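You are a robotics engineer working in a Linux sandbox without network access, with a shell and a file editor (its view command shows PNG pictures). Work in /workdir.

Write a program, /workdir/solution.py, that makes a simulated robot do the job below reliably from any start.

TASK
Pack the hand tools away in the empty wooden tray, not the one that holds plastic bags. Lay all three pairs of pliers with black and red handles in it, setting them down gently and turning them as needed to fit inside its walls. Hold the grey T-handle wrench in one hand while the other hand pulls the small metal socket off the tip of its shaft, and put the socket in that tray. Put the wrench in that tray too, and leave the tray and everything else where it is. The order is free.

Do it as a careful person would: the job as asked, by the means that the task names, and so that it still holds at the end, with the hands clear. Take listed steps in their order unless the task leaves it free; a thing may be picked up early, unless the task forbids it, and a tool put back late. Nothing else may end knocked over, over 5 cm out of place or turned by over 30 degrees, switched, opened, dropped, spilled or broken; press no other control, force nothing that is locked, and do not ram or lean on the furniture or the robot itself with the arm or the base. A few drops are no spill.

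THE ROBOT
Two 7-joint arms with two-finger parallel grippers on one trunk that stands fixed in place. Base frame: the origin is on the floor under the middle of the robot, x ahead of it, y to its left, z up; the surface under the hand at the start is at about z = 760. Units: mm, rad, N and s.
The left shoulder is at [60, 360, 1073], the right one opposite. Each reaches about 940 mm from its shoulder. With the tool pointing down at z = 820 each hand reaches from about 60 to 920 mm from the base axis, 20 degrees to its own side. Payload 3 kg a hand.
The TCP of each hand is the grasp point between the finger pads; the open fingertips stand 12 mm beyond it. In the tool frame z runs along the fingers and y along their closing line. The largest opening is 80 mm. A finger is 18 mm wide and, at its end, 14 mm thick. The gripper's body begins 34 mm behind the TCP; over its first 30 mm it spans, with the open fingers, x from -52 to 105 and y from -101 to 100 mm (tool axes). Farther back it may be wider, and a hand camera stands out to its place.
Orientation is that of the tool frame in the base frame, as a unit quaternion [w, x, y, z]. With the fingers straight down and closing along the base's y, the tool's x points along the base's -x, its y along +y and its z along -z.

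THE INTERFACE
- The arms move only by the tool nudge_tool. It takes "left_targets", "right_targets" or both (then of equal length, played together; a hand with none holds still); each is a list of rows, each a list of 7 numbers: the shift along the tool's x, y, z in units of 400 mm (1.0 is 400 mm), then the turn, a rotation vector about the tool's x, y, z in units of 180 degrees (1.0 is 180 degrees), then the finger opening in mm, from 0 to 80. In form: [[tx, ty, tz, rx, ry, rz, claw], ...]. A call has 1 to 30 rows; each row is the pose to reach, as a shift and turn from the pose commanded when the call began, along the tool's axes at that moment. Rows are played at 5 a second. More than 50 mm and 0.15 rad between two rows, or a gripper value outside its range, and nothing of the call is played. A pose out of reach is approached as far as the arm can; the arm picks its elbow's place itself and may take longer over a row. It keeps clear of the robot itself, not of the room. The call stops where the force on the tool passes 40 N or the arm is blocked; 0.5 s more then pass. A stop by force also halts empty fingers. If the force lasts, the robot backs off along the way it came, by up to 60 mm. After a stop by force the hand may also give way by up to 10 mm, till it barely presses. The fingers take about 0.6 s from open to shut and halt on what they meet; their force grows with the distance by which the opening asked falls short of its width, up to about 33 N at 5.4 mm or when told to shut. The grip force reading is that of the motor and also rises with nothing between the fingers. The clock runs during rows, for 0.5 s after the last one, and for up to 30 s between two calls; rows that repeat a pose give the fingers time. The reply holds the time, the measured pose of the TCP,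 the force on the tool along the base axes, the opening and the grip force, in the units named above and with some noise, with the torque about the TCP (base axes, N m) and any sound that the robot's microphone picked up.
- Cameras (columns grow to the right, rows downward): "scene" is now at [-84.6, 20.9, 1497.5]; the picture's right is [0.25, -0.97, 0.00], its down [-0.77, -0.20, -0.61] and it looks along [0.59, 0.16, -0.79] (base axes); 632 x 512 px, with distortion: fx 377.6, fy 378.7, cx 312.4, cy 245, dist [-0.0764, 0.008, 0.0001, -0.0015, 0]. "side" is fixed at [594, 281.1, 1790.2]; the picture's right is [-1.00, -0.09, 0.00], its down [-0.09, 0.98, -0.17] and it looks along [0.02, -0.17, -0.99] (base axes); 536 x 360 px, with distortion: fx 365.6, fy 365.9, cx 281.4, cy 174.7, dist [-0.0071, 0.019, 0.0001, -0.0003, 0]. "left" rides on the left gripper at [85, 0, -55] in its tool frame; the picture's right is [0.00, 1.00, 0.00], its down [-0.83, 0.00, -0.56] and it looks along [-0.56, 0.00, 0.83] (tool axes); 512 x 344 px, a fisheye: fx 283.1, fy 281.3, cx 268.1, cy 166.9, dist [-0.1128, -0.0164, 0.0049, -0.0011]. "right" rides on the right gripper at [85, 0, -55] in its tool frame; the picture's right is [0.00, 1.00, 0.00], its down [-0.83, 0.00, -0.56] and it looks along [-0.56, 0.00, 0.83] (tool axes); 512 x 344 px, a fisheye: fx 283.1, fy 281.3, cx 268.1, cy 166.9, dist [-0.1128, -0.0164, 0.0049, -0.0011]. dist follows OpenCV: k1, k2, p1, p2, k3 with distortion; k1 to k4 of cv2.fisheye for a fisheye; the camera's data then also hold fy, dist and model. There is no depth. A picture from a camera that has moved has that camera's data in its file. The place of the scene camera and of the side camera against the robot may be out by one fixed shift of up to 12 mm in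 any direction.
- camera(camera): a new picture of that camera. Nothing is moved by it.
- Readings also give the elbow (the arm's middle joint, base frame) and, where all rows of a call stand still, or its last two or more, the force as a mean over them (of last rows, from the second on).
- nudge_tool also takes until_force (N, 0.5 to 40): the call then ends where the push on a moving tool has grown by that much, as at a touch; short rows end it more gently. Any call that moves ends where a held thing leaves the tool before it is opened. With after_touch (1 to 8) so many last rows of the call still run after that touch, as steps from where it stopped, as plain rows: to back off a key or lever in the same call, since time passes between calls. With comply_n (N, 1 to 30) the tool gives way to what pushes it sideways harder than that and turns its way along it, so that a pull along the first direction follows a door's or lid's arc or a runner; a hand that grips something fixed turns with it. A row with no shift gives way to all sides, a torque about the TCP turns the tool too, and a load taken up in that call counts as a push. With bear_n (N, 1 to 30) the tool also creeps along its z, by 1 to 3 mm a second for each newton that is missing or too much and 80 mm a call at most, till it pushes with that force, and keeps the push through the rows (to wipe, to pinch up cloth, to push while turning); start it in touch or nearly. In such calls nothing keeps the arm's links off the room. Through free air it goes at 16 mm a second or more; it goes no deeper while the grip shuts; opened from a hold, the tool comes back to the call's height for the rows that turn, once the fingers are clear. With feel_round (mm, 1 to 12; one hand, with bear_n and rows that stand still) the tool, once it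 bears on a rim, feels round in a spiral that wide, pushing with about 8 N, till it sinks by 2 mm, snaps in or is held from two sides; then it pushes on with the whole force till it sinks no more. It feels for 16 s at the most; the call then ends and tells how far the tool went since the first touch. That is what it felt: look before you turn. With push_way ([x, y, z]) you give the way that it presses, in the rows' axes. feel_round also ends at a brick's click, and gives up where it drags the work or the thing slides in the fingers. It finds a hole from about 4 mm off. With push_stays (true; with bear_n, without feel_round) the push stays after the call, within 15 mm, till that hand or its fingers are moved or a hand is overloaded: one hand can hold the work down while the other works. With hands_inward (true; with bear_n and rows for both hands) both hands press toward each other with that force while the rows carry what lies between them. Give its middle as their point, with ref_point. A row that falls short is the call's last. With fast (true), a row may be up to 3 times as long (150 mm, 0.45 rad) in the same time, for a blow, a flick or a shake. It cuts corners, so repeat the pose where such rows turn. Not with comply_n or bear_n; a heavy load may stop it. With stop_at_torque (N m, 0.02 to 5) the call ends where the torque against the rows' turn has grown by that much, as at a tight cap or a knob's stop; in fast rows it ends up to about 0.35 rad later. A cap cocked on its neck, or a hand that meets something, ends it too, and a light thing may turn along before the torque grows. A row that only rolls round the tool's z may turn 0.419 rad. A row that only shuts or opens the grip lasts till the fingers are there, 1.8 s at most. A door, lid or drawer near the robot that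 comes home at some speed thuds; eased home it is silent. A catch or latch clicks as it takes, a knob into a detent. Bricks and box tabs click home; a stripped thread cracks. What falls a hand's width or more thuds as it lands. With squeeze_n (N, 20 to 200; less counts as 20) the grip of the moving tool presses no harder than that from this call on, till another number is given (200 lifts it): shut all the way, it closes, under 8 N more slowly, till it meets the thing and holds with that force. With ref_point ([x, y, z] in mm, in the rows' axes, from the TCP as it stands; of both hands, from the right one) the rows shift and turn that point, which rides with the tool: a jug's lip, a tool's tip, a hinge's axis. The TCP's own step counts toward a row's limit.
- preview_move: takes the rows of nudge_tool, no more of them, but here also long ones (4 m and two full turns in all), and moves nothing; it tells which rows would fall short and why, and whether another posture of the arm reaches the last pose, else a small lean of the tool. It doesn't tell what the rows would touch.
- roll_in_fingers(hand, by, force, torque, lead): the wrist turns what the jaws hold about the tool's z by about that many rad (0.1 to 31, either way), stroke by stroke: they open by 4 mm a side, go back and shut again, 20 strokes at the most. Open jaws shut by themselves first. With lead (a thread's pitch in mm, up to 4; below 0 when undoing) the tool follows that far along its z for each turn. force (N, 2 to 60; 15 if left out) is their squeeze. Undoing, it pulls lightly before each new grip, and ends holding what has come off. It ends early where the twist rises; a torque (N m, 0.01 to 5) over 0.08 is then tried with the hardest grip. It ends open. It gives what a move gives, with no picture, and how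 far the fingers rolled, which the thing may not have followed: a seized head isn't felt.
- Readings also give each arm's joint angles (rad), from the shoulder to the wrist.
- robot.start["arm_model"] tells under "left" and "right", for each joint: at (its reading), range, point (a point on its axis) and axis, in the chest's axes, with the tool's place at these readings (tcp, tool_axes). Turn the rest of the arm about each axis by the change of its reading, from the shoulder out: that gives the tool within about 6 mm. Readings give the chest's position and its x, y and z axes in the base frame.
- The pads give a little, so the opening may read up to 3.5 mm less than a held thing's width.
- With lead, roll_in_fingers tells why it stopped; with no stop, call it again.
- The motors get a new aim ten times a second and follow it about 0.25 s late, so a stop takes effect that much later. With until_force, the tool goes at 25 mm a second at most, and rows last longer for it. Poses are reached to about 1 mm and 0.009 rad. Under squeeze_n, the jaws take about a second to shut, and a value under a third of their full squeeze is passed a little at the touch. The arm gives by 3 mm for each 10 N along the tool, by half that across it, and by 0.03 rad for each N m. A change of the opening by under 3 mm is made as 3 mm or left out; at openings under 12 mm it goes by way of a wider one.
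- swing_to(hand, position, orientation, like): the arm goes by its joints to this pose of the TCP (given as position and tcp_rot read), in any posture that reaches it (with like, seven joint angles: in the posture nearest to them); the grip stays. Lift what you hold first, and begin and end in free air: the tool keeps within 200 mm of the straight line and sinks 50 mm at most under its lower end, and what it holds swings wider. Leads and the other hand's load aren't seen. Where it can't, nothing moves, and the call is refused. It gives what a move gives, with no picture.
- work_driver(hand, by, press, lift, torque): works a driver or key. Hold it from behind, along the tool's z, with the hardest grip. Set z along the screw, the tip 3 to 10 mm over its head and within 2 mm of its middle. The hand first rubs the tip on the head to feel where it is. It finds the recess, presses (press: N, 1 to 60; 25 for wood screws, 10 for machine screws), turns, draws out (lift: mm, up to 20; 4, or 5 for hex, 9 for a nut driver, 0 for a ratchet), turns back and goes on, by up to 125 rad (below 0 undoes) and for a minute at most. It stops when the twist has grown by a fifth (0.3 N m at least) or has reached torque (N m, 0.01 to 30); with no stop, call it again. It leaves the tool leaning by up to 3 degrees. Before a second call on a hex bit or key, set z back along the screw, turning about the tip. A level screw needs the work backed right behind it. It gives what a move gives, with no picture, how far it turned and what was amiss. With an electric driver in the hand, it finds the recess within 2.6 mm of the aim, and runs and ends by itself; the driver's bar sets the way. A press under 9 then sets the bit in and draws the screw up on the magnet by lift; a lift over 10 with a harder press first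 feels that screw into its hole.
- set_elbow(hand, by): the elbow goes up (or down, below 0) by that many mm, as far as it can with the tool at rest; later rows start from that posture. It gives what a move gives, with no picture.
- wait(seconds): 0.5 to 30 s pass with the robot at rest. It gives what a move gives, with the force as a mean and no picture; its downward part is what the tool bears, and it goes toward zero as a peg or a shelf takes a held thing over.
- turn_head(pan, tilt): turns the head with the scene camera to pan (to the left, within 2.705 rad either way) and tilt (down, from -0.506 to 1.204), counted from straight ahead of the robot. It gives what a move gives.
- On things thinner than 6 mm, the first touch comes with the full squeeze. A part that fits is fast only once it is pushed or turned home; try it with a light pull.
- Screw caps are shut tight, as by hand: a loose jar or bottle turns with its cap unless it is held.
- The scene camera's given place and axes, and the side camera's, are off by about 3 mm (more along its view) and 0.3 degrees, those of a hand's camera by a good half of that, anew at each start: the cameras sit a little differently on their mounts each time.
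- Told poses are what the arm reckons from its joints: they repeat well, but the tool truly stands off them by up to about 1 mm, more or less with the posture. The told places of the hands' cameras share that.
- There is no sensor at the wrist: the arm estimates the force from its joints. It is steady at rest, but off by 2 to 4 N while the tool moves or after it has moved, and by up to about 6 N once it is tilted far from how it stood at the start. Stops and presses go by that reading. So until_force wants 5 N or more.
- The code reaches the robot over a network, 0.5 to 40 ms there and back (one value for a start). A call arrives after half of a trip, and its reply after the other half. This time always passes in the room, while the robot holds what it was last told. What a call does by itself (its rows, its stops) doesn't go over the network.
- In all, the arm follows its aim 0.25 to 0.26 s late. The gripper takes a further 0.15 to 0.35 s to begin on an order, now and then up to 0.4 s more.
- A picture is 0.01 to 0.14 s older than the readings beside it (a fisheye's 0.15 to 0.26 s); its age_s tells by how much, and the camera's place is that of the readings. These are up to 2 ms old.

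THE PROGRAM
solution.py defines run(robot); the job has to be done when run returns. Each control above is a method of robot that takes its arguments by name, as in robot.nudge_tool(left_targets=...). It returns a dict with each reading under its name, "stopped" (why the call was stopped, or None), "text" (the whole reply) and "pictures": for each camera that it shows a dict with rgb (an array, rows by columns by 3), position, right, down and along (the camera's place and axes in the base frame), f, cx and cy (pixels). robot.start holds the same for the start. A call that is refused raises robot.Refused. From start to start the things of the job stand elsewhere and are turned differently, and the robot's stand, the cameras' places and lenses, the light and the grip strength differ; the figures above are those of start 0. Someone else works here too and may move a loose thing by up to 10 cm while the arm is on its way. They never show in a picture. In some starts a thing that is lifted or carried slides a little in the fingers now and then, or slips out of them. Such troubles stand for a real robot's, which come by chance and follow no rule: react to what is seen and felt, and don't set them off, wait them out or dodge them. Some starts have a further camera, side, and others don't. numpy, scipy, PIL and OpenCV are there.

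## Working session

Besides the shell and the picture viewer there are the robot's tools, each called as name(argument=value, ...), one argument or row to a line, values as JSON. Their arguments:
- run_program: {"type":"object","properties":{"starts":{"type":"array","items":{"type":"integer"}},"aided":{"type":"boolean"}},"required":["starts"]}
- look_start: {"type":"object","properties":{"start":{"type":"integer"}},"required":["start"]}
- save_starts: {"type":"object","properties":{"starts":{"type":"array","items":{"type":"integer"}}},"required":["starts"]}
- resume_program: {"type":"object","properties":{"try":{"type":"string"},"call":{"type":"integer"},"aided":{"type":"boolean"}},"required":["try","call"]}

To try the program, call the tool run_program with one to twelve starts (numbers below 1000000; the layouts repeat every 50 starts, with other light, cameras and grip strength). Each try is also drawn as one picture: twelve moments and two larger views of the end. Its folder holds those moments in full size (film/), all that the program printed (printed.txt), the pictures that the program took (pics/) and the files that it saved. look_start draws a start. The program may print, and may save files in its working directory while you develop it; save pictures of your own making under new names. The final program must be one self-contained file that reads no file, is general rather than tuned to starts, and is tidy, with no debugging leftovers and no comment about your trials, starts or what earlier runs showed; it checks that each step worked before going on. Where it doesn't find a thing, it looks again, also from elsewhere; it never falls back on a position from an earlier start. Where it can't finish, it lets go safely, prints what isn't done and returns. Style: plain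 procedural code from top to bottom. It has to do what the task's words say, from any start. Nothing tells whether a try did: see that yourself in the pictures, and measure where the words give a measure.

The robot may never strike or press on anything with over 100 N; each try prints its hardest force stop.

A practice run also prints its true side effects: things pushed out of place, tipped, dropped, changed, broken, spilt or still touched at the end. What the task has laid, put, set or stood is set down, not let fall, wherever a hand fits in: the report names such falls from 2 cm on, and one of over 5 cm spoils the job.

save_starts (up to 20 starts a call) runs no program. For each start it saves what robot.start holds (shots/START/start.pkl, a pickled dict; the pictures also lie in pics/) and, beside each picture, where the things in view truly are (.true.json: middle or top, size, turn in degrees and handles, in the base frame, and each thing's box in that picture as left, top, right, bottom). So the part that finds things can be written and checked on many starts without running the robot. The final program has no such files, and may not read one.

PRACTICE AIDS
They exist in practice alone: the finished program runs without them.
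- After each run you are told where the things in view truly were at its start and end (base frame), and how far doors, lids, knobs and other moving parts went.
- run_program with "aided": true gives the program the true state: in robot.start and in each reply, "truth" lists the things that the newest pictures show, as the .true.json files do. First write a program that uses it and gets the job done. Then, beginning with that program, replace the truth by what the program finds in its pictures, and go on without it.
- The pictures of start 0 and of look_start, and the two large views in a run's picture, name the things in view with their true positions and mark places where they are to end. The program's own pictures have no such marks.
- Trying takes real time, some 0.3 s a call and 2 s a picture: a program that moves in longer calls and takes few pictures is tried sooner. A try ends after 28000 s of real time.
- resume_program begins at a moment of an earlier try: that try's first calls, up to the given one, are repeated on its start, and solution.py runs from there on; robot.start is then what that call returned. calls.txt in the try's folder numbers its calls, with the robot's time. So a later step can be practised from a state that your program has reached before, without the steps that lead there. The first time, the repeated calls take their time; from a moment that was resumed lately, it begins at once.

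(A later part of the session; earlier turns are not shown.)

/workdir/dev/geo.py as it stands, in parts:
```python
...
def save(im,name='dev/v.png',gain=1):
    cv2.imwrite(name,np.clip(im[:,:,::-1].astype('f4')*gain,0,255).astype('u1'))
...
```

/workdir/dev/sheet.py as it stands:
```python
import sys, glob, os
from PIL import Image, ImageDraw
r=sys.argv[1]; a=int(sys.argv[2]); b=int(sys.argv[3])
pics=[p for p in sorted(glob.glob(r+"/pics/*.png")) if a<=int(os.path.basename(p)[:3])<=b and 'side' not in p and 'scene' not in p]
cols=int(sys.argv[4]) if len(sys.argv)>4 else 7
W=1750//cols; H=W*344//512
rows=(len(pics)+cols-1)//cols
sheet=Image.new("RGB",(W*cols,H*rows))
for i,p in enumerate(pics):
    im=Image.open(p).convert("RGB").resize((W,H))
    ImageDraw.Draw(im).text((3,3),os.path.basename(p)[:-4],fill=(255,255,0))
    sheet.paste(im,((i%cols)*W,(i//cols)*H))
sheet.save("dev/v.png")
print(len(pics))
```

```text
truly, at the start (base frame, mm): long-nose pliers middle [644.0, -140.0, 782.0], turned -5.0 degrees; large wooden tray top [690.0, 137.0, 764.0], turned -76.0 degrees; flat-nose pliers middle [645.0, -129.0, 767.0], turned 0.0 degrees; small end pliers middle [607.0, -174.0, 767.0], turned 11.0 degrees; t-handle wrench middle [561.0, -67.0, 772.0], turned -80.0 degrees; large wooden tray middle [690.0, 137.0, 785.0], turned -76.0 degrees; electric guitar middle [385.0, -557.0, 812.0], turned -118.0 degrees; buffing pad middle [410.0, 180.0, 775.0], turned -80.0 degrees; neck volume shaft middle [316.0, -257.0, 815.0], turned to 0.0 degrees (shut 0.0, open 300.0); pickup switch middle [296.0, -284.0, 821.0], turned to -0.0 degrees (shut -20.0, open 20.0); bridge volume shaft middle [313.0, -218.0, 813.0], turned to 0.0 degrees (shut 0.0, open 300.0); small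 end pliers handle middle [598.0, -162.0, 767.0], turned to 0.0 degrees (shut 0.0, open 32.0); fretboard balm tin lid middle [410.0, 70.0, 780.0], turned -90.0 degrees; neck tone shaft middle [274.0, -259.0, 815.0], turned to 0.0 degrees (shut 0.0, open 300.0); steel rule middle [629.0, -404.0, 760.0], turned -117.0 degrees; bridge tone shaft middle [272.0, -217.0, 813.0], turned to 0.0 degrees (shut 0.0, open 300.0)
truly, at the end (base frame, mm): long-nose pliers middle [582.0, 112.0, 771.0], turned -77.0 degrees; large wooden tray top [690.0, 137.0, 764.0], turned -76.0 degrees; flat-nose pliers middle [639.0, 120.0, 771.0], turned -107.0 degrees; small end pliers middle [731.0, 176.0, 771.0], turned -76.0 degrees; t-handle wrench middle [742.0, 121.0, 774.0], turned -59.0 degrees; large wooden tray middle [690.0, 137.0, 785.0], turned -76.0 degrees; electric guitar middle [385.0, -557.0, 812.0], turned -118.0 degrees; pickup switch middle [296.0, -284.0, 821.0], turned to -0.0 degrees (shut -20.0, open 20.0); parts box lid middle [310.0, -670.0, 805.0], turned to -0.0 degrees (shut 0.0, open 170.0); parts box clip middle [266.0, -629.0, 782.0], turned to -0.0 degrees (shut 0.0, open 80.0); neck volume shaft middle [316.0, -257.0, 815.0], turned to 0.0 degrees (shut 0.0, open 300.0); neck tone shaft middle [274.0, -259.0, 815.0], turned to 0.0 degrees (shut 0.0, open 300.0); parts box middle [308.0, -668.0, 773.0], turned -133.0 degrees; bridge volume shaft middle [313.0, -218.0, 813.0], turned to 0.0 degrees (shut 0.0, open 300.0); bridge tone shaft middle [272.0, -217.0, 813.0], turned to 0.0 degrees (shut 0.0, open 300.0); steel rule middle [629.0, -404.0, 760.0], turned -117.0 degrees
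truly, parts that move: neck volume shaft turns from 0 (shut) to 300 (open) degrees: 0 at the start, 0 to 0 on the way, 0 at the end; pickup switch turns from -20 (shut) to 20 (open) degrees: -0 at the start, -0 to -0 on the way, -0 at the end; bridge volume shaft turns from 0 (shut) to 300 (open) degrees: 0 at the start, 0 to 0 on the way, 0 at the end; small end pliers handle turns from 0 (shut) to 32 (open) degrees: 0 at the start, 0 to 0 on the way, 0 at the end; neck tone shaft turns from 0 (shut) to 300 (open) degrees: 0 at the start, 0 to 0 on the way, 0 at the end; bridge tone shaft turns from 0 (shut) to 300 (open) degrees: 0 at the start, 0 to 0 on the way, 0 at the end; long-nose pliers handle turns from 0 (shut) to 32 (open) degrees: -0 at the start, -0 to -0 on the way, 0 at the end; flat-nose pliers handle turns from 0 (shut) to 32 (open) degrees: 0 at the start, 0 to 0 on the way, 0 at the end
All tools are in the tray.

start 2415: the program ran to its end; ended at 292 s after 175 calls; force stops 0; side effects: none; picture: runs/024_start2415/film.png
truly, at the start (base frame, mm): long-nose pliers middle [644.0, -40.0, 782.0], turned -5.0 degrees; large wooden tray top [682.0, 368.0, 764.0], turned -98.0 degrees; flat-nose pliers middle [645.0, -29.0, 767.0], turned 0.0 degrees; small end pliers middle [607.0, -74.0, 767.0], turned 11.0 degrees; t-handle wrench middle [561.0, 33.0, 772.0], turned -80.0 degrees; large wooden tray middle [682.0, 368.0, 785.0], turned -98.0 degrees; bridge volume shaft middle [313.0, -118.0, 813.0], turned to 0.0 degrees (shut 0.0, open 300.0); neck volume shaft middle [316.0, -157.0, 815.0], turned to 0.0 degrees (shut 0.0, open 300.0); bridge tone shaft middle [272.0, -117.0, 813.0], turned to 0.0 degrees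 (shut 0.0, open 300.0); pickup switch middle [296.0, -184.0, 821.0], turned to -0.0 degrees (shut -20.0, open 20.0); neck tone shaft middle [274.0, -159.0, 815.0], turned to 0.0 degrees (shut 0.0, open 300.0); nut socket middle [451.0, 12.0, 769.0], turned -80.0 degrees; electric guitar middle [385.0, -457.0, 812.0], turned -118.0 degrees; guitar pick middle [334.0, 72.0, 761.0], turned -10.0 degrees; buffing pad middle [410.0, 280.0, 775.0], turned -80.0 degrees; guitar pick middle [291.0, 78.0, 761.0], turned -50.0 degrees
truly, at the end (base frame, mm): long-nose pliers middle [605.0, 383.0, 771.0], turned -9.0 degrees; large wooden tray top [682.0, 368.0, 764.0], turned -98.0 degrees; flat-nose pliers middle [644.0, 341.0, 771.0], turned 6.0 degrees; small end pliers middle [720.0, 329.0, 771.0], turned 37.0 degrees; t-handle wrench middle [727.0, 377.0, 774.0], turned -114.0 degrees; large wooden tray middle [682.0, 368.0, 785.0], turned -98.0 degrees; parts box lid middle [310.0, -570.0, 805.0], turned to -0.0 degrees (shut 0.0, open 170.0); parts box clip middle [266.0, -529.0, 782.0], turned to -0.0 degrees (shut 0.0, open 80.0); parts box middle [308.0, -568.0, 773.0], turned -133.0 degrees; buffing pad middle [410.0, 280.0, 775.0], turned -80.0 degrees; electric guitar middle [385.0, -457.0, 812.0], turned -118.0 degrees; wax tin lid middle [290.0, 270.0, 780.0], turned -90.0 degrees; long-nose pliers handle middle [591.0, 411.0, 771.0], turned to 0.0 degrees (shut 0.0, open 32.0); wax tin middle [290.0, 270.0, 771.0], turned -90.0 degrees; foam neck rest middle [432.0, -720.0, 786.0], turned -86.0 degrees; straight jack plug middle [554.0, -635.0, 765.0], turned 106.0 degrees
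truly, parts that move: bridge volume shaft turns from 0 (shut) to 300 (open) degrees: 0 at the start, 0 to 0 on the way, 0 at the end; neck volume shaft turns from 0 (shut) to 300 (open) degrees: 0 at the start, 0 to 0 on the way, 0 at the end; bridge tone shaft turns from 0 (shut) to 300 (open) degrees: 0 at the start, 0 to 0 on the way, 0 at the end; pickup switch turns from -20 (shut) to 20 (open) degrees: -0 at the start, -0 to -0 on the way, -0 at the end; neck tone shaft turns from 0 (shut) to 300 (open) degrees: 0 at the start, 0 to 0 on the way, 0 at the end; long-nose pliers handle turns from 0 (shut) to 32 (open) degrees: -0 at the start, -0 to -0 on the way, 0 at the end; flat-nose pliers handle turns from 0 (shut) to 32 (open) degrees: 0 at the start, 0 to 0 on the way, 0 at the end; small end pliers handle turns from 0 (shut) to 32 (open) degrees: 0 at the start, 0 to 0 on the way, 0 at the end
The long-nose pliers slipped out of the left hand.
All tools are in the tray.

start 2518: the program ran to its end; ended at 265 s after 161 calls; force stops 0; side effects: none; picture: runs/024_start2518/film.png
truly, at the start (base frame, mm): long-nose pliers middle [644.0, -140.0, 782.0], turned -5.0 degrees; large wooden tray top [654.0, 222.0, 764.0], turned 61.0 degrees; flat-nose pliers middle [645.0, -129.0, 767.0], turned 0.0 degrees; small end pliers middle [607.0, -174.0, 767.0], turned 11.0 degrees; t-handle wrench middle [561.0, -67.0, 772.0], turned -80.0 degrees; large wooden tray middle [654.0, 222.0, 785.0], turned 61.0 degrees; drill direction switch middle [747.0, -530.0, 928.0], slid to -4.0 (shut -4.0, open 4.0); rag middle [705.0, -359.0, 769.0], its own corners [[725.0, -388.0, 774.0], [653.0, -324.0, 773.0], [719.0, -418.0, 782.0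], [770.0, -339.0, 761.0]], 40% lying open; empty plastic bag middle [703.0, -217.0, 764.0], its own corners [[737.0, -113.0, 766.0], [613.0, -274.0, 766.0], [676.0, -320.0, 760.0], [795.0, -168.0, 769.0]], 91% lying open; buffing pad middle [410.0, 180.0, 775.0], turned -80.0 degrees; bottle cap middle [861.0, -449.0, 864.0], turned -90.0 degrees; small end pliers handle middle [598.0, -162.0, 767.0], turned to 0.0 degrees (shut 0.0, open 32.0); cordless drill middle [742.0, -534.0, 889.0], turned 91.0 degrees; drill clutch ring middle [801.0, -533.0, 958.0], turned to 0.0 degrees (shut 0.0, open 180.0); steel rule middle [629.0, -404.0, 760.0], turned -117.0 degrees; drill trigger middle [766.0, -533.0, 911.0], slid to -0.0 (shut 0.0, open 7.0)
truly, at the end (base frame, mm): long-nose pliers middle [584.0, 263.0, 771.0], turned 62.0 degrees; large wooden tray top [654.0, 222.0, 764.0], turned 61.0 degrees; flat-nose pliers middle [653.0, 245.0, 771.0], turned -43.0 degrees; small end pliers middle [622.0, 202.0, 771.0], turned -14.0 degrees; t-handle wrench middle [697.0, 193.0, 774.0], turned -119.0 degrees; large wooden tray middle [654.0, 222.0, 785.0], turned 61.0 degrees; electric guitar middle [385.0, -557.0, 812.0], turned -118.0 degrees; pickup switch middle [296.0, -284.0, 821.0], turned to -0.0 degrees (shut -20.0, open 20.0); parts box lid middle [310.0, -670.0, 805.0], turned to -0.0 degrees (shut 0.0, open 170.0); parts box clip middle [266.0, -629.0, 782.0], turned to -0.0 degrees (shut 0.0, open 80.0); neck volume shaft middle [316.0, -257.0, 815.0], turned to 0.0 degrees (shut 0.0, open 300.0); neck tone shaft middle [274.0, -259.0, 815.0], turned to 0.0 degrees (shut 0.0, open 300.0); parts box middle [308.0, -668.0, 773.0], turned -133.0 degrees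; bridge volume shaft middle [313.0, -218.0, 813.0], turned to 0.0 degrees (shut 0.0, open 300.0); bridge tone shaft middle [272.0, -217.0, 813.0], turned to 0.0 degrees (shut 0.0, open 300.0); steel rule middle [629.0, -404.0, 760.0], turned -117.0 degrees
truly, parts that move: drill direction switch slides from -4 (shut) to 4 (open) mm: -4 at the start, -4 to -4 on the way, -4 at the end; small end pliers handle turns from 0 (shut) to 32 (open) degrees: 0 at the start, 0 to 0 on the way, -0 at the end; drill clutch ring turns from 0 (shut) to 180 (open) degrees: 0 at the start, 0 to 0 on the way, 0 at the end; drill trigger slides from 0 (shut) to 7 (open) mm: -0 at the start, -0 to -0 on the way, -0 at the end; long-nose pliers handle turns from 0 (shut) to 32 (open) degrees: -0 at the start, -0 to 0.3 on the way, 0.3 at the end; flat-nose pliers handle turns from 0 (shut) to 32 (open) degrees: 0 at the start, 0 to 0.2 on the way, 0.1 at the end; parts box lid turns from 0 (shut) to 170 (open) degrees: -0 at the start, -0 to -0 on the way, -0 at the end; tuner power key slides from 0 (shut) to 2 (open) mm: -0 at the start, -0 to -0 on the way, -0 at the end
All tools are in the tray.

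start 2620: the program ran to its end; ended at 411 s after 238 calls; force stops 0; side effects: none; picture: runs/024_start2620/film.png
truly, at the start (base frame, mm): long-nose pliers middle [744.0, -90.0, 782.0], turned -5.0 degrees; large wooden tray top [766.0, 324.0, 764.0], turned -140.0 degrees; flat-nose pliers middle [745.0, -79.0, 767.0], turned 0.0 degrees; small end pliers middle [707.0, -124.0, 767.0], turned 11.0 degrees; t-handle wrench middle [661.0, -17.0, 772.0], turned -80.0 degrees; large wooden tray middle [766.0, 324.0, 785.0], turned -140.0 degrees; electric guitar middle [485.0, -507.0, 812.0], turned -118.0 degrees; neck volume shaft middle [416.0, -207.0, 815.0], turned to 0.0 degrees (shut 0.0, open 300.0); buffing pad middle [510.0, 230.0, 775.0], turned -80.0 degrees; pickup switch middle [396.0, -234.0, 821.0], turned to -0.0 degrees (shut -20.0, open 20.0); bridge volume shaft middle [413.0, -168.0, 813.0], turned to 0.0 degrees (shut 0.0, open 300.0); small end pliers handle middle [698.0, -112.0, 767.0], turned to 0.0 degrees (shut 0.0, open 32.0); drill direction switch middle [847.0, -480.0, 928.0], slid to -4.0 (shut -4.0, open 4.0); long-nose pliers handle middle [727.0, -63.0, 782.0], turned to -0.0 degrees (shut 0.0, open 32.0); neck tone shaft middle [374.0, -209.0, 815.0], turned to 0.0 degrees (shut 0.0, open 300.0); cordless drill middle [842.0, -484.0, 889.0], turned 91.0 degrees
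truly, at the end (base frame, mm): long-nose pliers middle [829.0, 236.0, 771.0], turned 40.0 degrees; large wooden tray top [766.0, 324.0, 764.0], turned -140.0 degrees; flat-nose pliers middle [695.0, 360.0, 771.0], turned -35.0 degrees; small end pliers middle [735.0, 401.0, 771.0], turned -65.0 degrees; t-handle wrench middle [744.0, 361.0, 774.0], turned -140.0 degrees; large wooden tray middle [766.0, 324.0, 785.0], turned -140.0 degrees; parts box lid middle [410.0, -620.0, 805.0], turned to -0.0 degrees (shut 0.0, open 170.0); parts box clip middle [366.0, -579.0, 782.0], turned to -0.0 degrees (shut 0.0, open 80.0); parts box middle [408.0, -618.0, 773.0], turned -133.0 degrees; electric guitar middle [485.0, -507.0, 812.0], turned -118.0 degrees; pickup switch middle [396.0, -234.0, 821.0], turned to -0.0 degrees (shut -20.0, open 20.0); neck tone shaft middle [374.0, -209.0, 815.0], turned to 0.0 degrees (shut 0.0, open 300.0); neck volume shaft middle [416.0, -207.0, 815.0], turned to 0.0 degrees (shut 0.0, open 300.0); wax tin lid middle [390.0, 220.0, 780.0], turned -90.0 degrees; wax tin middle [390.0, 220.0, 771.0], turned -90.0 degrees; buffing pad middle [510.0, 230.0, 775.0], turned -80.0 degrees
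truly, parts that move: neck volume shaft turns from 0 (shut) to 300 (open) degrees: 0 at the start, 0 to 0 on the way, 0 at the end; pickup switch turns from -20 (shut) to 20 (open) degrees: -0 at the start, -0 to -0 on the way, -0 at the end; bridge volume shaft turns from 0 (shut) to 300 (open) degrees: 0 at the start, 0 to 0 on the way, 0 at the end; small end pliers handle turns from 0 (shut) to 32 (open) degrees: 0 at the start, 0 to 0 on the way, 0 at the end; drill direction switch slides from -4 (shut) to 4 (open) mm: -4 at the start, -4 to -4 on the way, -4 at the end; long-nose pliers handle turns from 0 (shut) to 32 (open) degrees: -0 at the start, -0 to 2.7 on the way, 0.9 at the end; neck tone shaft turns from 0 (shut) to 300 (open) degrees: 0 at the start, 0 to 0 on the way, 0 at the end; bridge tone shaft turns from 0 (shut) to 300 (open) degrees: 0 at the start, 0 to 0 on the way, 0 at the end
All tools are in the tray.

start 2722: the program ran to its end; ended at 404 s after 233 calls; force stops 0; side effects: none; picture: runs/024_start2722/film.png
truly, at the start (base frame, mm): long-nose pliers middle [744.0, -90.0, 782.0], turned -5.0 degrees; large wooden tray top [806.0, 290.0, 764.0], turned -180.0 degrees; flat-nose pliers middle [745.0, -79.0, 767.0], turned 0.0 degrees; small end pliers middle [707.0, -124.0, 767.0], turned 11.0 degrees; t-handle wrench middle [661.0, -17.0, 772.0], turned -80.0 degrees; large wooden tray middle [806.0, 290.0, 785.0], turned -180.0 degrees; neck volume shaft middle [416.0, -207.0, 815.0], turned to 0.0 degrees (shut 0.0, open 300.0); electric guitar middle [485.0, -507.0, 812.0], turned -118.0 degrees; pickup switch middle [396.0, -234.0, 821.0], turned to -0.0 degrees (shut -20.0, open 20.0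); bridge volume shaft middle [413.0, -168.0, 813.0], turned to 0.0 degrees (shut 0.0, open 300.0); neck tone shaft middle [374.0, -209.0, 815.0], turned to 0.0 degrees (shut 0.0, open 300.0); bridge tone shaft middle [372.0, -167.0, 813.0], turned to 0.0 degrees (shut 0.0, open 300.0); nut socket middle [551.0, -38.0, 769.0], turned -80.0 degrees; small end pliers handle middle [698.0, -112.0, 767.0], turned to 0.0 degrees (shut 0.0, open 32.0); long-nose pliers handle middle [727.0, -63.0, 782.0], turned to -0.0 degrees (shut 0.0, open 32.0); steel rule middle [729.0, -354.0, 760.0], turned -117.0 degrees
truly, at the end (base frame, mm): long-nose pliers middle [795.0, 361.0, 771.0], turned -60.0 degrees; large wooden tray top [806.0, 290.0, 764.0], turned -180.0 degrees; flat-nose pliers middle [770.0, 290.0, 771.0], turned -75.0 degrees; small end pliers middle [832.0, 251.0, 771.0], turned -105.0 degrees; t-handle wrench middle [814.0, 237.0, 774.0], turned -179.0 degrees; large wooden tray middle [806.0, 290.0, 785.0], turned -180.0 degrees; parts box lid middle [410.0, -620.0, 805.0], turned to -0.0 degrees (shut 0.0, open 170.0); parts box clip middle [366.0, -579.0, 782.0], turned to -0.0 degrees (shut 0.0, open 80.0); parts box middle [408.0, -618.0, 773.0], turned -133.0 degrees; electric guitar middle [485.0, -507.0, 812.0], turned -118.0 degrees; pickup switch middle [396.0, -234.0, 821.0], turned to -0.0 degrees (shut -20.0, open 20.0); neck tone shaft middle [374.0, -209.0, 815.0], turned to 0.0 degrees (shut 0.0, open 300.0); neck volume shaft middle [416.0, -207.0, 815.0], turned to 0.0 degrees (shut 0.0, open 300.0); wax tin lid middle [390.0, 220.0, 780.0], turned -90.0 degrees; wax tin middle [390.0, 220.0, 771.0], turned -90.0 degrees; buffing pad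 middle [510.0, 230.0, 775.0], turned -80.0 degrees
truly, parts that move: neck volume shaft turns from 0 (shut) to 300 (open) degrees: 0 at the start, 0 to 0 on the way, 0 at the end; pickup switch turns from -20 (shut) to 20 (open) degrees: -0 at the start, -0 to -0 on the way, -0 at the end; bridge volume shaft turns from 0 (shut) to 300 (open) degrees: 0 at the start, 0 to 0 on the way, 0 at the end; neck tone shaft turns from 0 (shut) to 300 (open) degrees: 0 at the start, 0 to 0 on the way, 0 at the end; bridge tone shaft turns from 0 (shut) to 300 (open) degrees: 0 at the start, 0 to 0 on the way, 0 at the end; small end pliers handle turns from 0 (shut) to 32 (open) degrees: 0 at the start, 0 to 0 on the way, 0 at the end; long-nose pliers handle turns from 0 (shut) to 32 (open) degrees: -0 at the start, -0 to 0.2 on the way, 0 at the end; flat-nose pliers handle turns from 0 (shut) to 32 (open) degrees: 0 at the start, 0 to 0 on the way, 0 at the end
All tools are in the tray.

start 2827: the program ran to its end; ended at 314 s after 181 calls; force stops 0; side effects: none; picture: runs/024_start2827/film.png
truly, at the start (base frame, mm): long-nose pliers middle [744.0, -40.0, 782.0], turned -5.0 degrees; large wooden tray top [741.0, 309.0, 764.0], turned 32.0 degrees; flat-nose pliers middle [745.0, -29.0, 767.0], turned 0.0 degrees; small end pliers middle [707.0, -74.0, 767.0], turned 11.0 degrees; t-handle wrench middle [661.0, 33.0, 772.0], turned -80.0 degrees; large wooden tray middle [741.0, 309.0, 785.0], turned 32.0 degrees; buffing pad middle [510.0, 280.0, 775.0], turned -80.0 degrees; fretboard balm tin lid middle [510.0, 170.0, 780.0], turned -90.0 degrees; wax tin lid middle [390.0, 270.0, 780.0], turned -90.0 degrees; fretboard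 balm tin middle [510.0, 170.0, 771.0], turned -90.0 degrees; wax tin middle [390.0, 270.0, 771.0], turned -90.0 degrees; drill direction switch middle [847.0, -430.0, 928.0], slid to -4.0 (shut -4.0, open 4.0); electric guitar middle [485.0, -457.0, 812.0], turned -118.0 degrees; cordless drill middle [842.0, -434.0, 889.0], turned 91.0 degrees; drill clutch ring middle [901.0, -433.0, 958.0], turned to 0.0 degrees (shut 0.0, open 180.0); waxing pad middle [380.0, 170.0, 775.0], turned -80.0 degrees
truly, at the end (base frame, mm): long-nose pliers middle [675.0, 361.0, 771.0], turned -59.0 degrees; large wooden tray top [741.0, 309.0, 764.0], turned 32.0 degrees; flat-nose pliers middle [737.0, 349.0, 771.0], turned -72.0 degrees; small end pliers middle [732.0, 253.0, 771.0], turned -29.0 degrees; t-handle wrench middle [767.0, 270.0, 774.0], turned -147.0 degrees; large wooden tray middle [741.0, 309.0, 785.0], turned 32.0 degrees; parts box lid middle [410.0, -570.0, 805.0], turned to -0.0 degrees (shut 0.0, open 170.0); parts box clip middle [366.0, -529.0, 782.0], turned to -0.0 degrees (shut 0.0, open 80.0); parts box middle [408.0, -568.0, 773.0], turned -133.0 degrees; wax tin lid middle [390.0, 270.0, 780.0], turned -90.0 degrees; wax tin middle [390.0, 270.0, 771.0], turned -90.0 degrees; buffing pad middle [510.0, 280.0, 775.0], turned -80.0 degrees; electric guitar middle [485.0, -457.0, 812.0], turned -118.0 degrees; pickup switch middle [396.0, -184.0, 821.0], turned to -0.0 degrees (shut -20.0, open 20.0); foam neck rest middle [532.0, -720.0, 786.0], turned -86.0 degrees; neck tone shaft middle [374.0, -159.0, 815.0], turned to 0.0 degrees (shut 0.0, open 300.0)
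truly, parts that move: drill direction switch slides from -4 (shut) to 4 (open) mm: -4 at the start, -4 to -4 on the way, -4 at the end; drill clutch ring turns from 0 (shut) to 180 (open) degrees: 0 at the start, 0 to 0 on the way, 0 at the end; drill trigger slides from 0 (shut) to 7 (open) mm: -0 at the start, -0 to -0 on the way, -0 at the end; neck volume shaft turns from 0 (shut) to 300 (open) degrees: 0 at the start, 0 to 0 on the way, 0 at the end; bridge volume shaft turns from 0 (shut) to 300 (open) degrees: 0 at the start, 0 to 0 on the way, 0 at the end; pickup switch turns from -20 (shut) to 20 (open) degrees: -0 at the start, -0 to -0 on the way, -0 at the end; neck tone shaft turns from 0 (shut) to 300 (open) degrees: 0 at the start, 0 to 0 on the way, 0 at the end; bridge tone shaft turns from 0 (shut) to 300 (open) degrees: 0 at the start, 0 to 0 on the way, 0 at the end
All tools are in the tray.

start 2930: the program ran to its end; ended at 276 s after 162 calls; force stops 0; side effects: none; picture: runs/024_start2930/film.png
truly, at the start (base frame, mm): long-nose pliers middle [694.0, -40.0, 782.0], turned -5.0 degrees; large wooden tray top [640.0, 344.0, 764.0], turned 1.0 degrees; flat-nose pliers middle [695.0, -29.0, 767.0], turned 0.0 degrees; small end pliers middle [657.0, -74.0, 767.0], turned 11.0 degrees; t-handle wrench middle [611.0, 33.0, 772.0], turned -80.0 degrees; large wooden tray middle [640.0, 344.0, 785.0], turned 1.0 degrees; neck volume shaft middle [366.0, -157.0, 815.0], turned to 0.0 degrees (shut 0.0, open 300.0); bridge volume shaft middle [363.0, -118.0, 813.0], turned to 0.0 degrees (shut 0.0, open 300.0); buffing pad middle [460.0, 280.0, 775.0], turned -80.0 degrees; pickup switch middle [346.0, -184.0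, 821.0], turned to -0.0 degrees (shut -20.0, open 20.0); wax tin lid middle [340.0, 270.0, 780.0], turned -90.0 degrees; electric guitar middle [435.0, -457.0, 812.0], turned -118.0 degrees; wax tin middle [340.0, 270.0, 771.0], turned -90.0 degrees; neck tone shaft middle [324.0, -159.0, 815.0], turned to 0.0 degrees (shut 0.0, open 300.0); fretboard balm tin lid middle [460.0, 170.0, 780.0], turned -90.0 degrees; bridge tone shaft middle [322.0, -117.0, 813.0], turned to 0.0 degrees (shut 0.0, open 300.0)
truly, at the end (base frame, mm): long-nose pliers middle [640.0, 237.0, 771.0], turned 0.0 degrees; large wooden tray top [640.0, 344.0, 764.0], turned 1.0 degrees; flat-nose pliers middle [606.0, 341.0, 771.0], turned -75.0 degrees; small end pliers middle [673.0, 383.0, 771.0], turned -120.0 degrees; t-handle wrench middle [643.0, 393.0, 774.0], turned 2.0 degrees; large wooden tray middle [640.0, 344.0, 785.0], turned 1.0 degrees; parts box lid middle [360.0, -570.0, 805.0], turned to -0.0 degrees (shut 0.0, open 170.0); parts box clip middle [316.0, -529.0, 782.0], turned to -0.0 degrees (shut 0.0, open 80.0); parts box middle [358.0, -568.0, 773.0], turned -133.0 degrees; wax tin lid middle [340.0, 270.0, 780.0], turned -90.0 degrees; buffing pad middle [460.0, 280.0, 775.0], turned -80.0 degrees; wax tin middle [340.0, 270.0, 771.0], turned -90.0 degrees; electric guitar middle [435.0, -457.0, 812.0], turned -118.0 degrees; foam neck rest middle [482.0, -720.0, 786.0], turned -86.0 degrees; pickup switch middle [346.0, -184.0, 821.0], turned to -0.0 degrees (shut -20.0, open 20.0); flat-nose pliers handle middle [621.0, 362.0, 771.0], turned to 0.0 degrees (shut 0.0, open 32.0)
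truly, parts that move: neck volume shaft turns from 0 (shut) to 300 (open) degrees: 0 at the start, 0 to 0 on the way, 0 at the end; bridge volume shaft turns from 0 (shut) to 300 (open) degrees: 0 at the start, 0 to 0 on the way, 0 at the end; pickup switch turns from -20 (shut) to 20 (open) degrees: -0 at the start, -0 to -0 on the way, -0 at the end; neck tone shaft turns from 0 (shut) to 300 (open) degrees: 0 at the start, 0 to 0 on the way, 0 at the end; bridge tone shaft turns from 0 (shut) to 300 (open) degrees: 0 at the start, 0 to 0 on the way, 0 at the end; small end pliers handle turns from 0 (shut) to 32 (open) degrees: 0 at the start, 0 to 0 on the way, 0 at the end; long-nose pliers handle turns from 0 (shut) to 32 (open) degrees: -0 at the start, -0 to -0 on the way, 0 at the end; flat-nose pliers handle turns from 0 (shut) to 32 (open) degrees: 0 at the start, 0 to 0 on the way, 0 at the end
All tools are in the tray.

start 3036: the program ran to its end; ended at 441 s after 243 calls; force stops 0; side effects: none; picture: runs/024_start3036/film.png
truly, at the start (base frame, mm): long-nose pliers middle [744.0, -140.0, 782.0], turned -5.0 degrees; large wooden tray top [726.0, 219.0, 764.0], turned -16.0 degrees; flat-nose pliers middle [745.0, -129.0, 767.0], turned 0.0 degrees; small end pliers middle [707.0, -174.0, 767.0], turned 11.0 degrees; t-handle wrench middle [661.0, -67.0, 772.0], turned -80.0 degrees; large wooden tray middle [726.0, 219.0, 785.0], turned -16.0 degrees; bridge tone shaft middle [372.0, -217.0, 813.0], turned to 0.0 degrees (shut 0.0, open 300.0); pickup switch middle [396.0, -284.0, 821.0], turned to -0.0 degrees (shut -20.0, open 20.0); buffing pad middle [510.0, 180.0, 775.0], turned -80.0 degrees; neck tone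 shaft middle [374.0, -259.0, 815.0], turned to 0.0 degrees (shut 0.0, open 300.0); nut socket middle [551.0, -88.0, 769.0], turned -80.0 degrees; fretboard balm tin lid middle [510.0, 70.0, 780.0], turned -90.0 degrees; fretboard balm tin middle [510.0, 70.0, 771.0], turned -90.0 degrees; electric guitar middle [485.0, -557.0, 812.0], turned -118.0 degrees; guitar pick middle [434.0, -28.0, 761.0], turned -10.0 degrees; wax tin lid middle [390.0, 170.0, 780.0], turned -90.0 degrees
truly, at the end (base frame, mm): long-nose pliers middle [752.0, 323.0, 771.0], turned 179.0 degrees; large wooden tray top [726.0, 219.0, 764.0], turned -16.0 degrees; flat-nose pliers middle [696.0, 179.0, 771.0], turned 60.0 degrees; small end pliers middle [734.0, 130.0, 771.0], turned -135.0 degrees; t-handle wrench middle [729.0, 198.0, 774.0], turned -16.0 degrees; large wooden tray middle [726.0, 219.0, 785.0], turned -16.0 degrees; pickup switch middle [396.0, -284.0, 821.0], turned to -0.0 degrees (shut -20.0, open 20.0); parts box clip middle [366.0, -629.0, 782.0], turned to -0.0 degrees (shut 0.0, open 80.0); parts box lid middle [410.0, -670.0, 805.0], turned to -0.0 degrees (shut 0.0, open 170.0); electric guitar middle [485.0, -557.0, 812.0], turned -118.0 degrees; neck tone shaft middle [374.0, -259.0, 815.0], turned to 0.0 degrees (shut 0.0, open 300.0); neck volume shaft middle [416.0, -257.0, 815.0], turned to 0.0 degrees (shut 0.0, open 300.0); parts box middle [408.0, -668.0, 773.0], turned -133.0 degrees; bridge tone shaft middle [372.0, -217.0, 813.0], turned to 0.0 degrees (shut 0.0, open 300.0); bridge volume shaft middle [413.0, -218.0, 813.0], turned to 0.0 degrees (shut 0.0, open 300.0); wax tin lid middle [390.0, 170.0, 780.0], turned -90.0 degrees
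truly, parts that move: bridge tone shaft turns from 0 (shut) to 300 (open) degrees: 0 at the start, 0 to 0 on the way, 0 at the end; pickup switch turns from -20 (shut) to 20 (open) degrees: -0 at the start, -0 to -0 on the way, -0 at the end; neck tone shaft turns from 0 (shut) to 300 (open) degrees: 0 at the start, 0 to 0 on the way, 0 at the end; small end pliers handle turns from 0 (shut) to 32 (open) degrees: 0 at the start, 0 to 0 on the way, 0 at the end; long-nose pliers handle turns from 0 (shut) to 32 (open) degrees: -0 at the start, -0 to -0 on the way, 0 at the end; flat-nose pliers handle turns from 0 (shut) to 32 (open) degrees: 0 at the start, 0 to 0.2 on the way, 0.2 at the end; bridge volume shaft turns from 0 (shut) to 300 (open) degrees: 0 at the start, 0 to 0 on the way, 0 at the end; neck volume shaft turns from 0 (shut) to 300 (open) degrees: 0 at the start, 0 to 0 on the way, 0 at the end
The flat-nose pliers slipped out of the left hand.
All tools are in the tray.

start 3146: the program ran to its end; ended at 266 s after 160 calls; force stops 0; side effects: none; picture: runs/024_start3146/film.png
truly, at the start (base frame, mm): long-nose pliers middle [644.0, -40.0, 782.0], turned -5.0 degrees; large wooden tray top [682.0, 301.0, 764.0], turned 177.0 degrees; flat-nose pliers middle [645.0, -29.0, 767.0], turned 0.0 degrees; small end pliers middle [607.0, -74.0, 767.0], turned 11.0 degrees; t-handle wrench middle [561.0, 33.0, 772.0], turned -80.0 degrees; large wooden tray middle [682.0, 301.0, 785.0], turned 177.0 degrees; buffing pad middle [410.0, 280.0, 775.0], turned -80.0 degrees; fretboard balm tin lid middle [410.0, 170.0, 780.0], turned -90.0 degrees; fretboard balm tin middle [410.0, 170.0, 771.0], turned -90.0 degrees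; wax tin lid middle [290.0, 270.0, 780.0], turned -90.0 degrees; electric guitar middle [385.0, -457.0, 812.0], turned -118.0 degrees; neck volume shaft middle [316.0, -157.0, 815.0], turned to 0.0 degrees (shut 0.0, open 300.0); pickup switch middle [296.0, -184.0, 821.0], turned to -0.0 degrees (shut -20.0, open 20.0); bridge volume shaft middle [313.0, -118.0, 813.0], turned to 0.0 degrees (shut 0.0, open 300.0); wax tin middle [290.0, 270.0, 771.0], turned -90.0 degrees; neck tone shaft middle [274.0, -159.0, 815.0], turned to 0.0 degrees (shut 0.0, open 300.0)
truly, at the end (base frame, mm): long-nose pliers middle [672.0, 194.0, 771.0], turned -3.0 degrees; large wooden tray top [682.0, 301.0, 764.0], turned 177.0 degrees; flat-nose pliers middle [656.0, 359.0, 771.0], turned -78.0 degrees; small end pliers middle [714.0, 403.0, 771.0], turned 87.0 degrees; t-handle wrench middle [702.0, 318.0, 774.0], turned 148.0 degrees; large wooden tray middle [682.0, 301.0, 785.0], turned 177.0 degrees; parts box lid middle [310.0, -570.0, 805.0], turned to -0.0 degrees (shut 0.0, open 170.0); parts box clip middle [266.0, -529.0, 782.0], turned to -0.0 degrees (shut 0.0, open 80.0); parts box middle [308.0, -567.0, 773.0], turned -133.0 degrees; buffing pad middle [410.0, 280.0, 775.0], turned -80.0 degrees; electric guitar middle [385.0, -457.0, 812.0], turned -118.0 degrees; wax tin lid middle [290.0, 270.0, 780.0], turned -90.0 degrees; wax tin middle [290.0, 270.0, 771.0], turned -90.0 degrees; foam neck rest middle [432.0, -720.0, 786.0], turned -86.0 degrees; straight jack plug middle [554.0, -634.0, 765.0], turned 106.0 degrees; pickup switch middle [296.0, -184.0, 821.0], turned to -0.0 degrees (shut -20.0, open 20.0)
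truly, parts that move: neck volume shaft turns from 0 (shut) to 300 (open) degrees: 0 at the start, 0 to 0 on the way, 0 at the end; pickup switch turns from -20 (shut) to 20 (open) degrees: -0 at the start, -0 to -0 on the way, -0 at the end; bridge volume shaft turns from 0 (shut) to 300 (open) degrees: 0 at the start, 0 to 0 on the way, 0 at the end; neck tone shaft turns from 0 (shut) to 300 (open) degrees: 0 at the start, 0 to 0 on the way, 0 at the end; bridge tone shaft turns from 0 (shut) to 300 (open) degrees: 0 at the start, 0 to 0 on the way, 0 at the end; small end pliers handle turns from 0 (shut) to 32 (open) degrees: 0 at the start, 0 to 0 on the way, 0 at the end; long-nose pliers handle turns from 0 (shut) to 32 (open) degrees: -0 at the start, -0 to 0.1 on the way, 0.1 at the end; flat-nose pliers handle turns from 0 (shut) to 32 (open) degrees: 0 at the start, 0 to 0 on the way, 0 at the end
All tools are in the tray.
```

```bash
cd /workdir && cp solution.py dev/good_024.py && cmp solution.py runs/024_start3146/solution.py && python - <<'EOF'
import glob
from PIL import Image, ImageDraw
runs = sorted(glob.glob('runs/024_*'))
W,H=440,296
sheet=Image.new("RGB",(W*4,H*3))
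for i,r in enumerate(runs):
    pics=sorted(glob.glob(r+"/pics/*_left.png"))
    im=Image.open(pics[-1]).convert("RGB").resize((W,H),Image.LANCZOS).point(lambda v:min(255,int(255*(v/255)**0.75)))
    ImageDraw.Draw(im).text((5,5),r,fill=(255,255,0))
    sheet.paste(im,((i%4)*W,(i//4)*H))
sheet.save("dev/v2.png")
EOF
```

```text
(no output)
```

View /workdir/dev/v2.png

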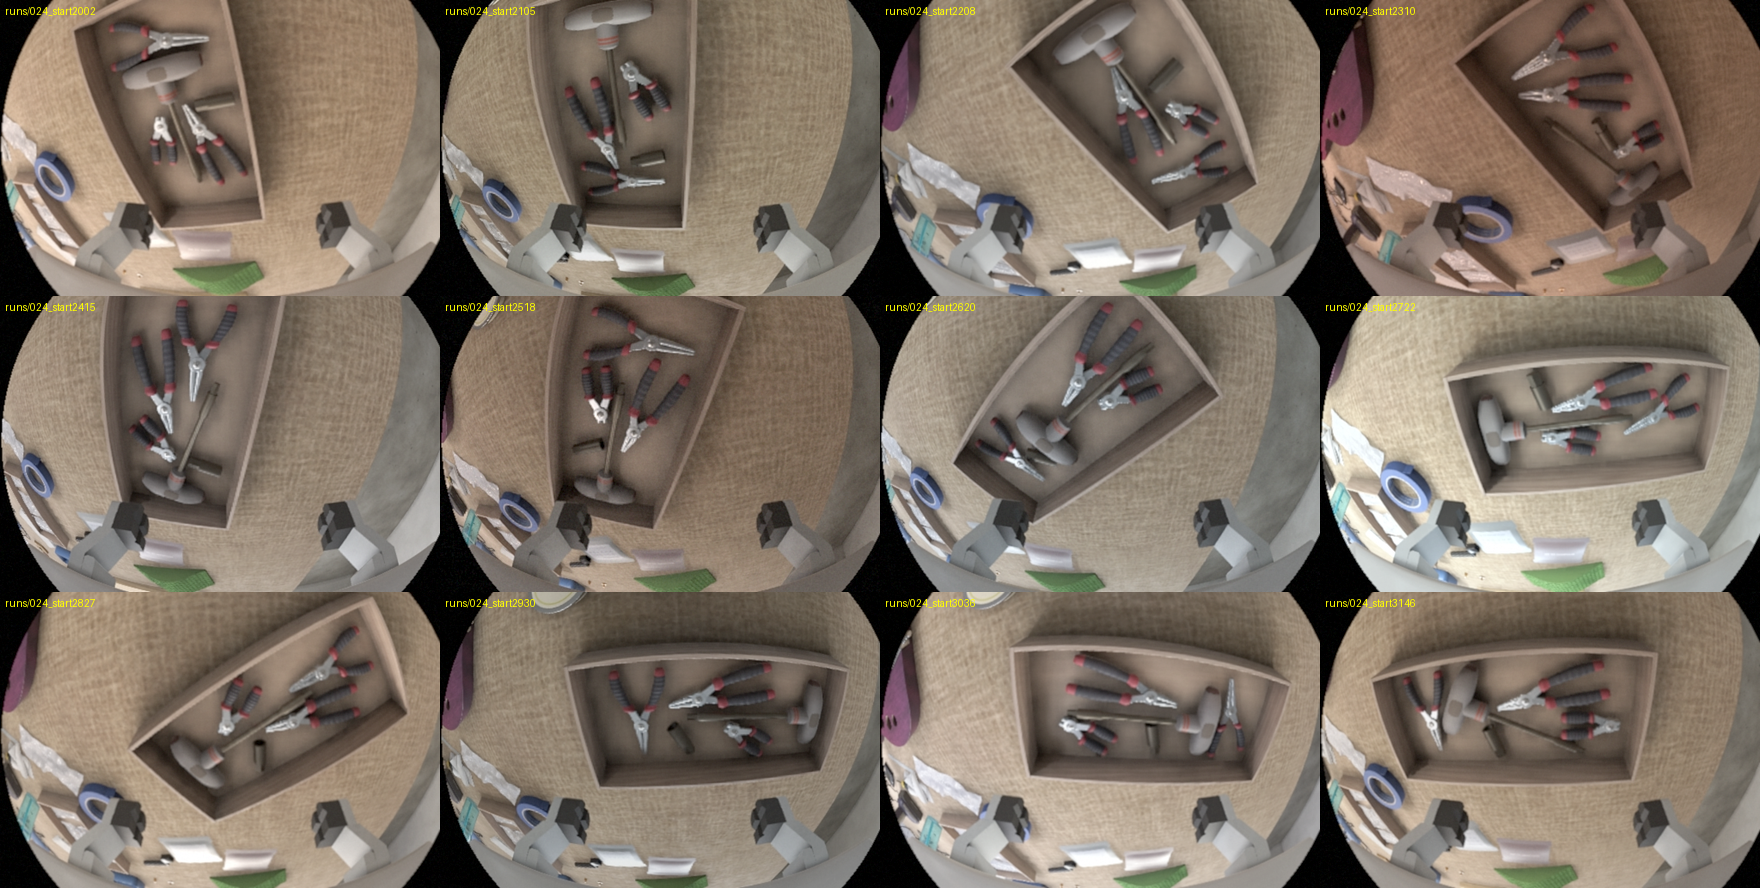

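```bash
cd /workdir && python - <<'EOF'
import glob
from PIL import Image
pics=sorted(glob.glob('runs/024_start2620/pics/*_left.png'))
sel=[pics[-12],pics[-11],pics[-2]]
sheet=Image.new("RGB",(1536,344))
for i,p in enumerate(sel):
    sheet.paste(Image.open(p).convert("RGB").point(lambda v:min(255,int(255*(v/255)**0.7))),(i*512,0))
sheet.save("dev/v2.png"); print(sel)
EOF
python dev/sheet.py runs/024_start2827 1 999 12; for s in 2620 2722 2827; do ls runs/024_start$s/pics/*_right.png | wc -l; done
```

```text
['runs/024_start2620/pics/244_left.png', 'runs/024_start2620/pics/246_left.png', 'runs/024_start2620/pics/275_left.png']
52
19
19
9
```

View /workdir/dev/v2.png

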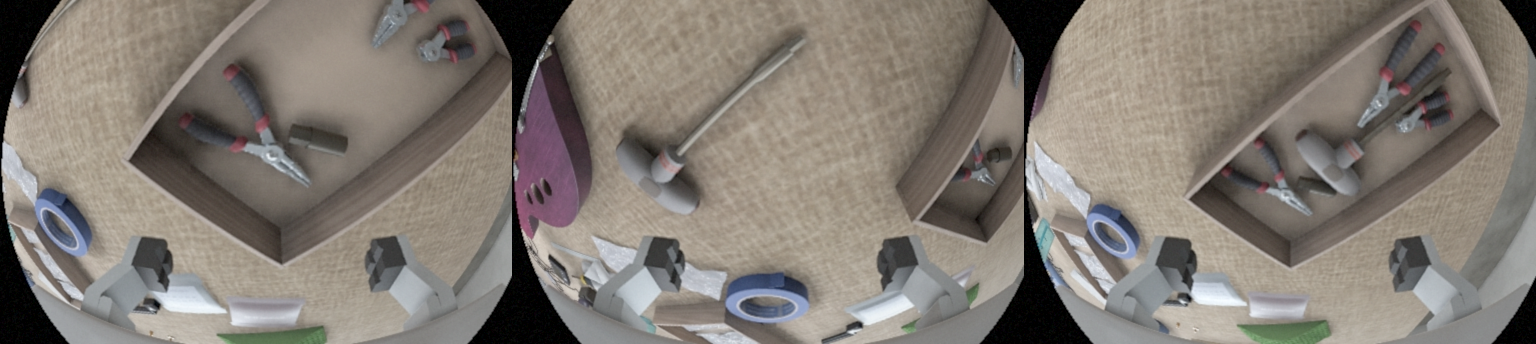

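View /workdir/dev/v.png

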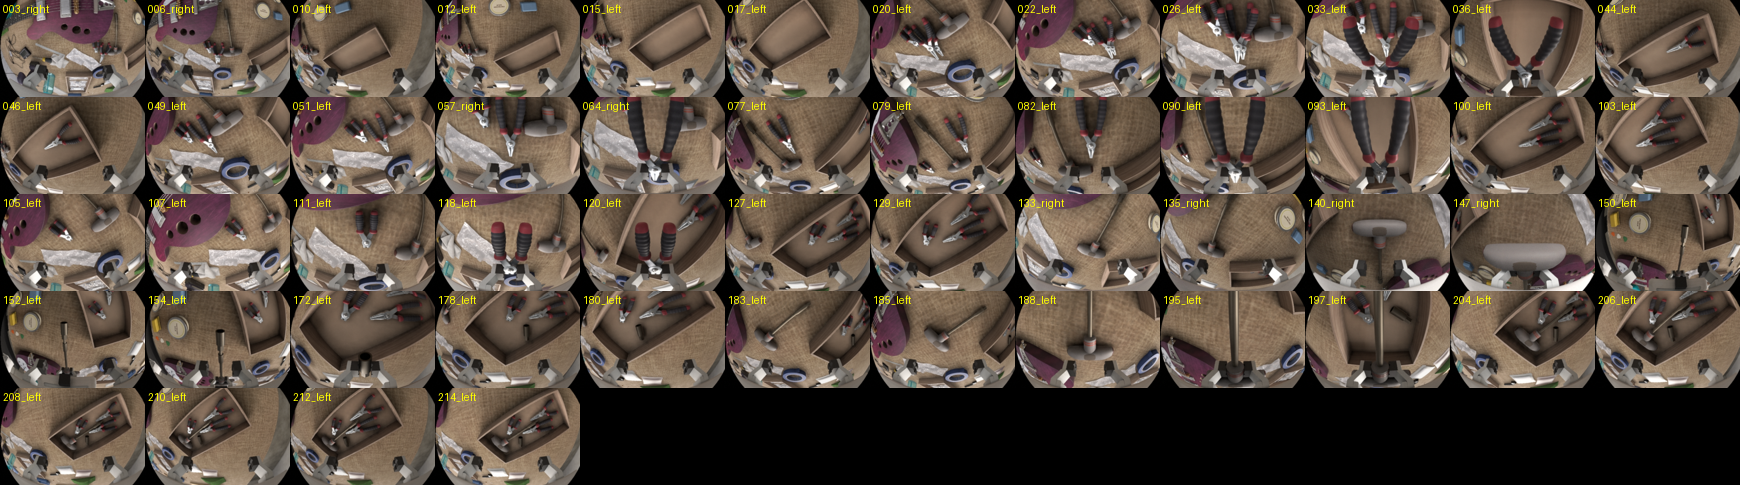

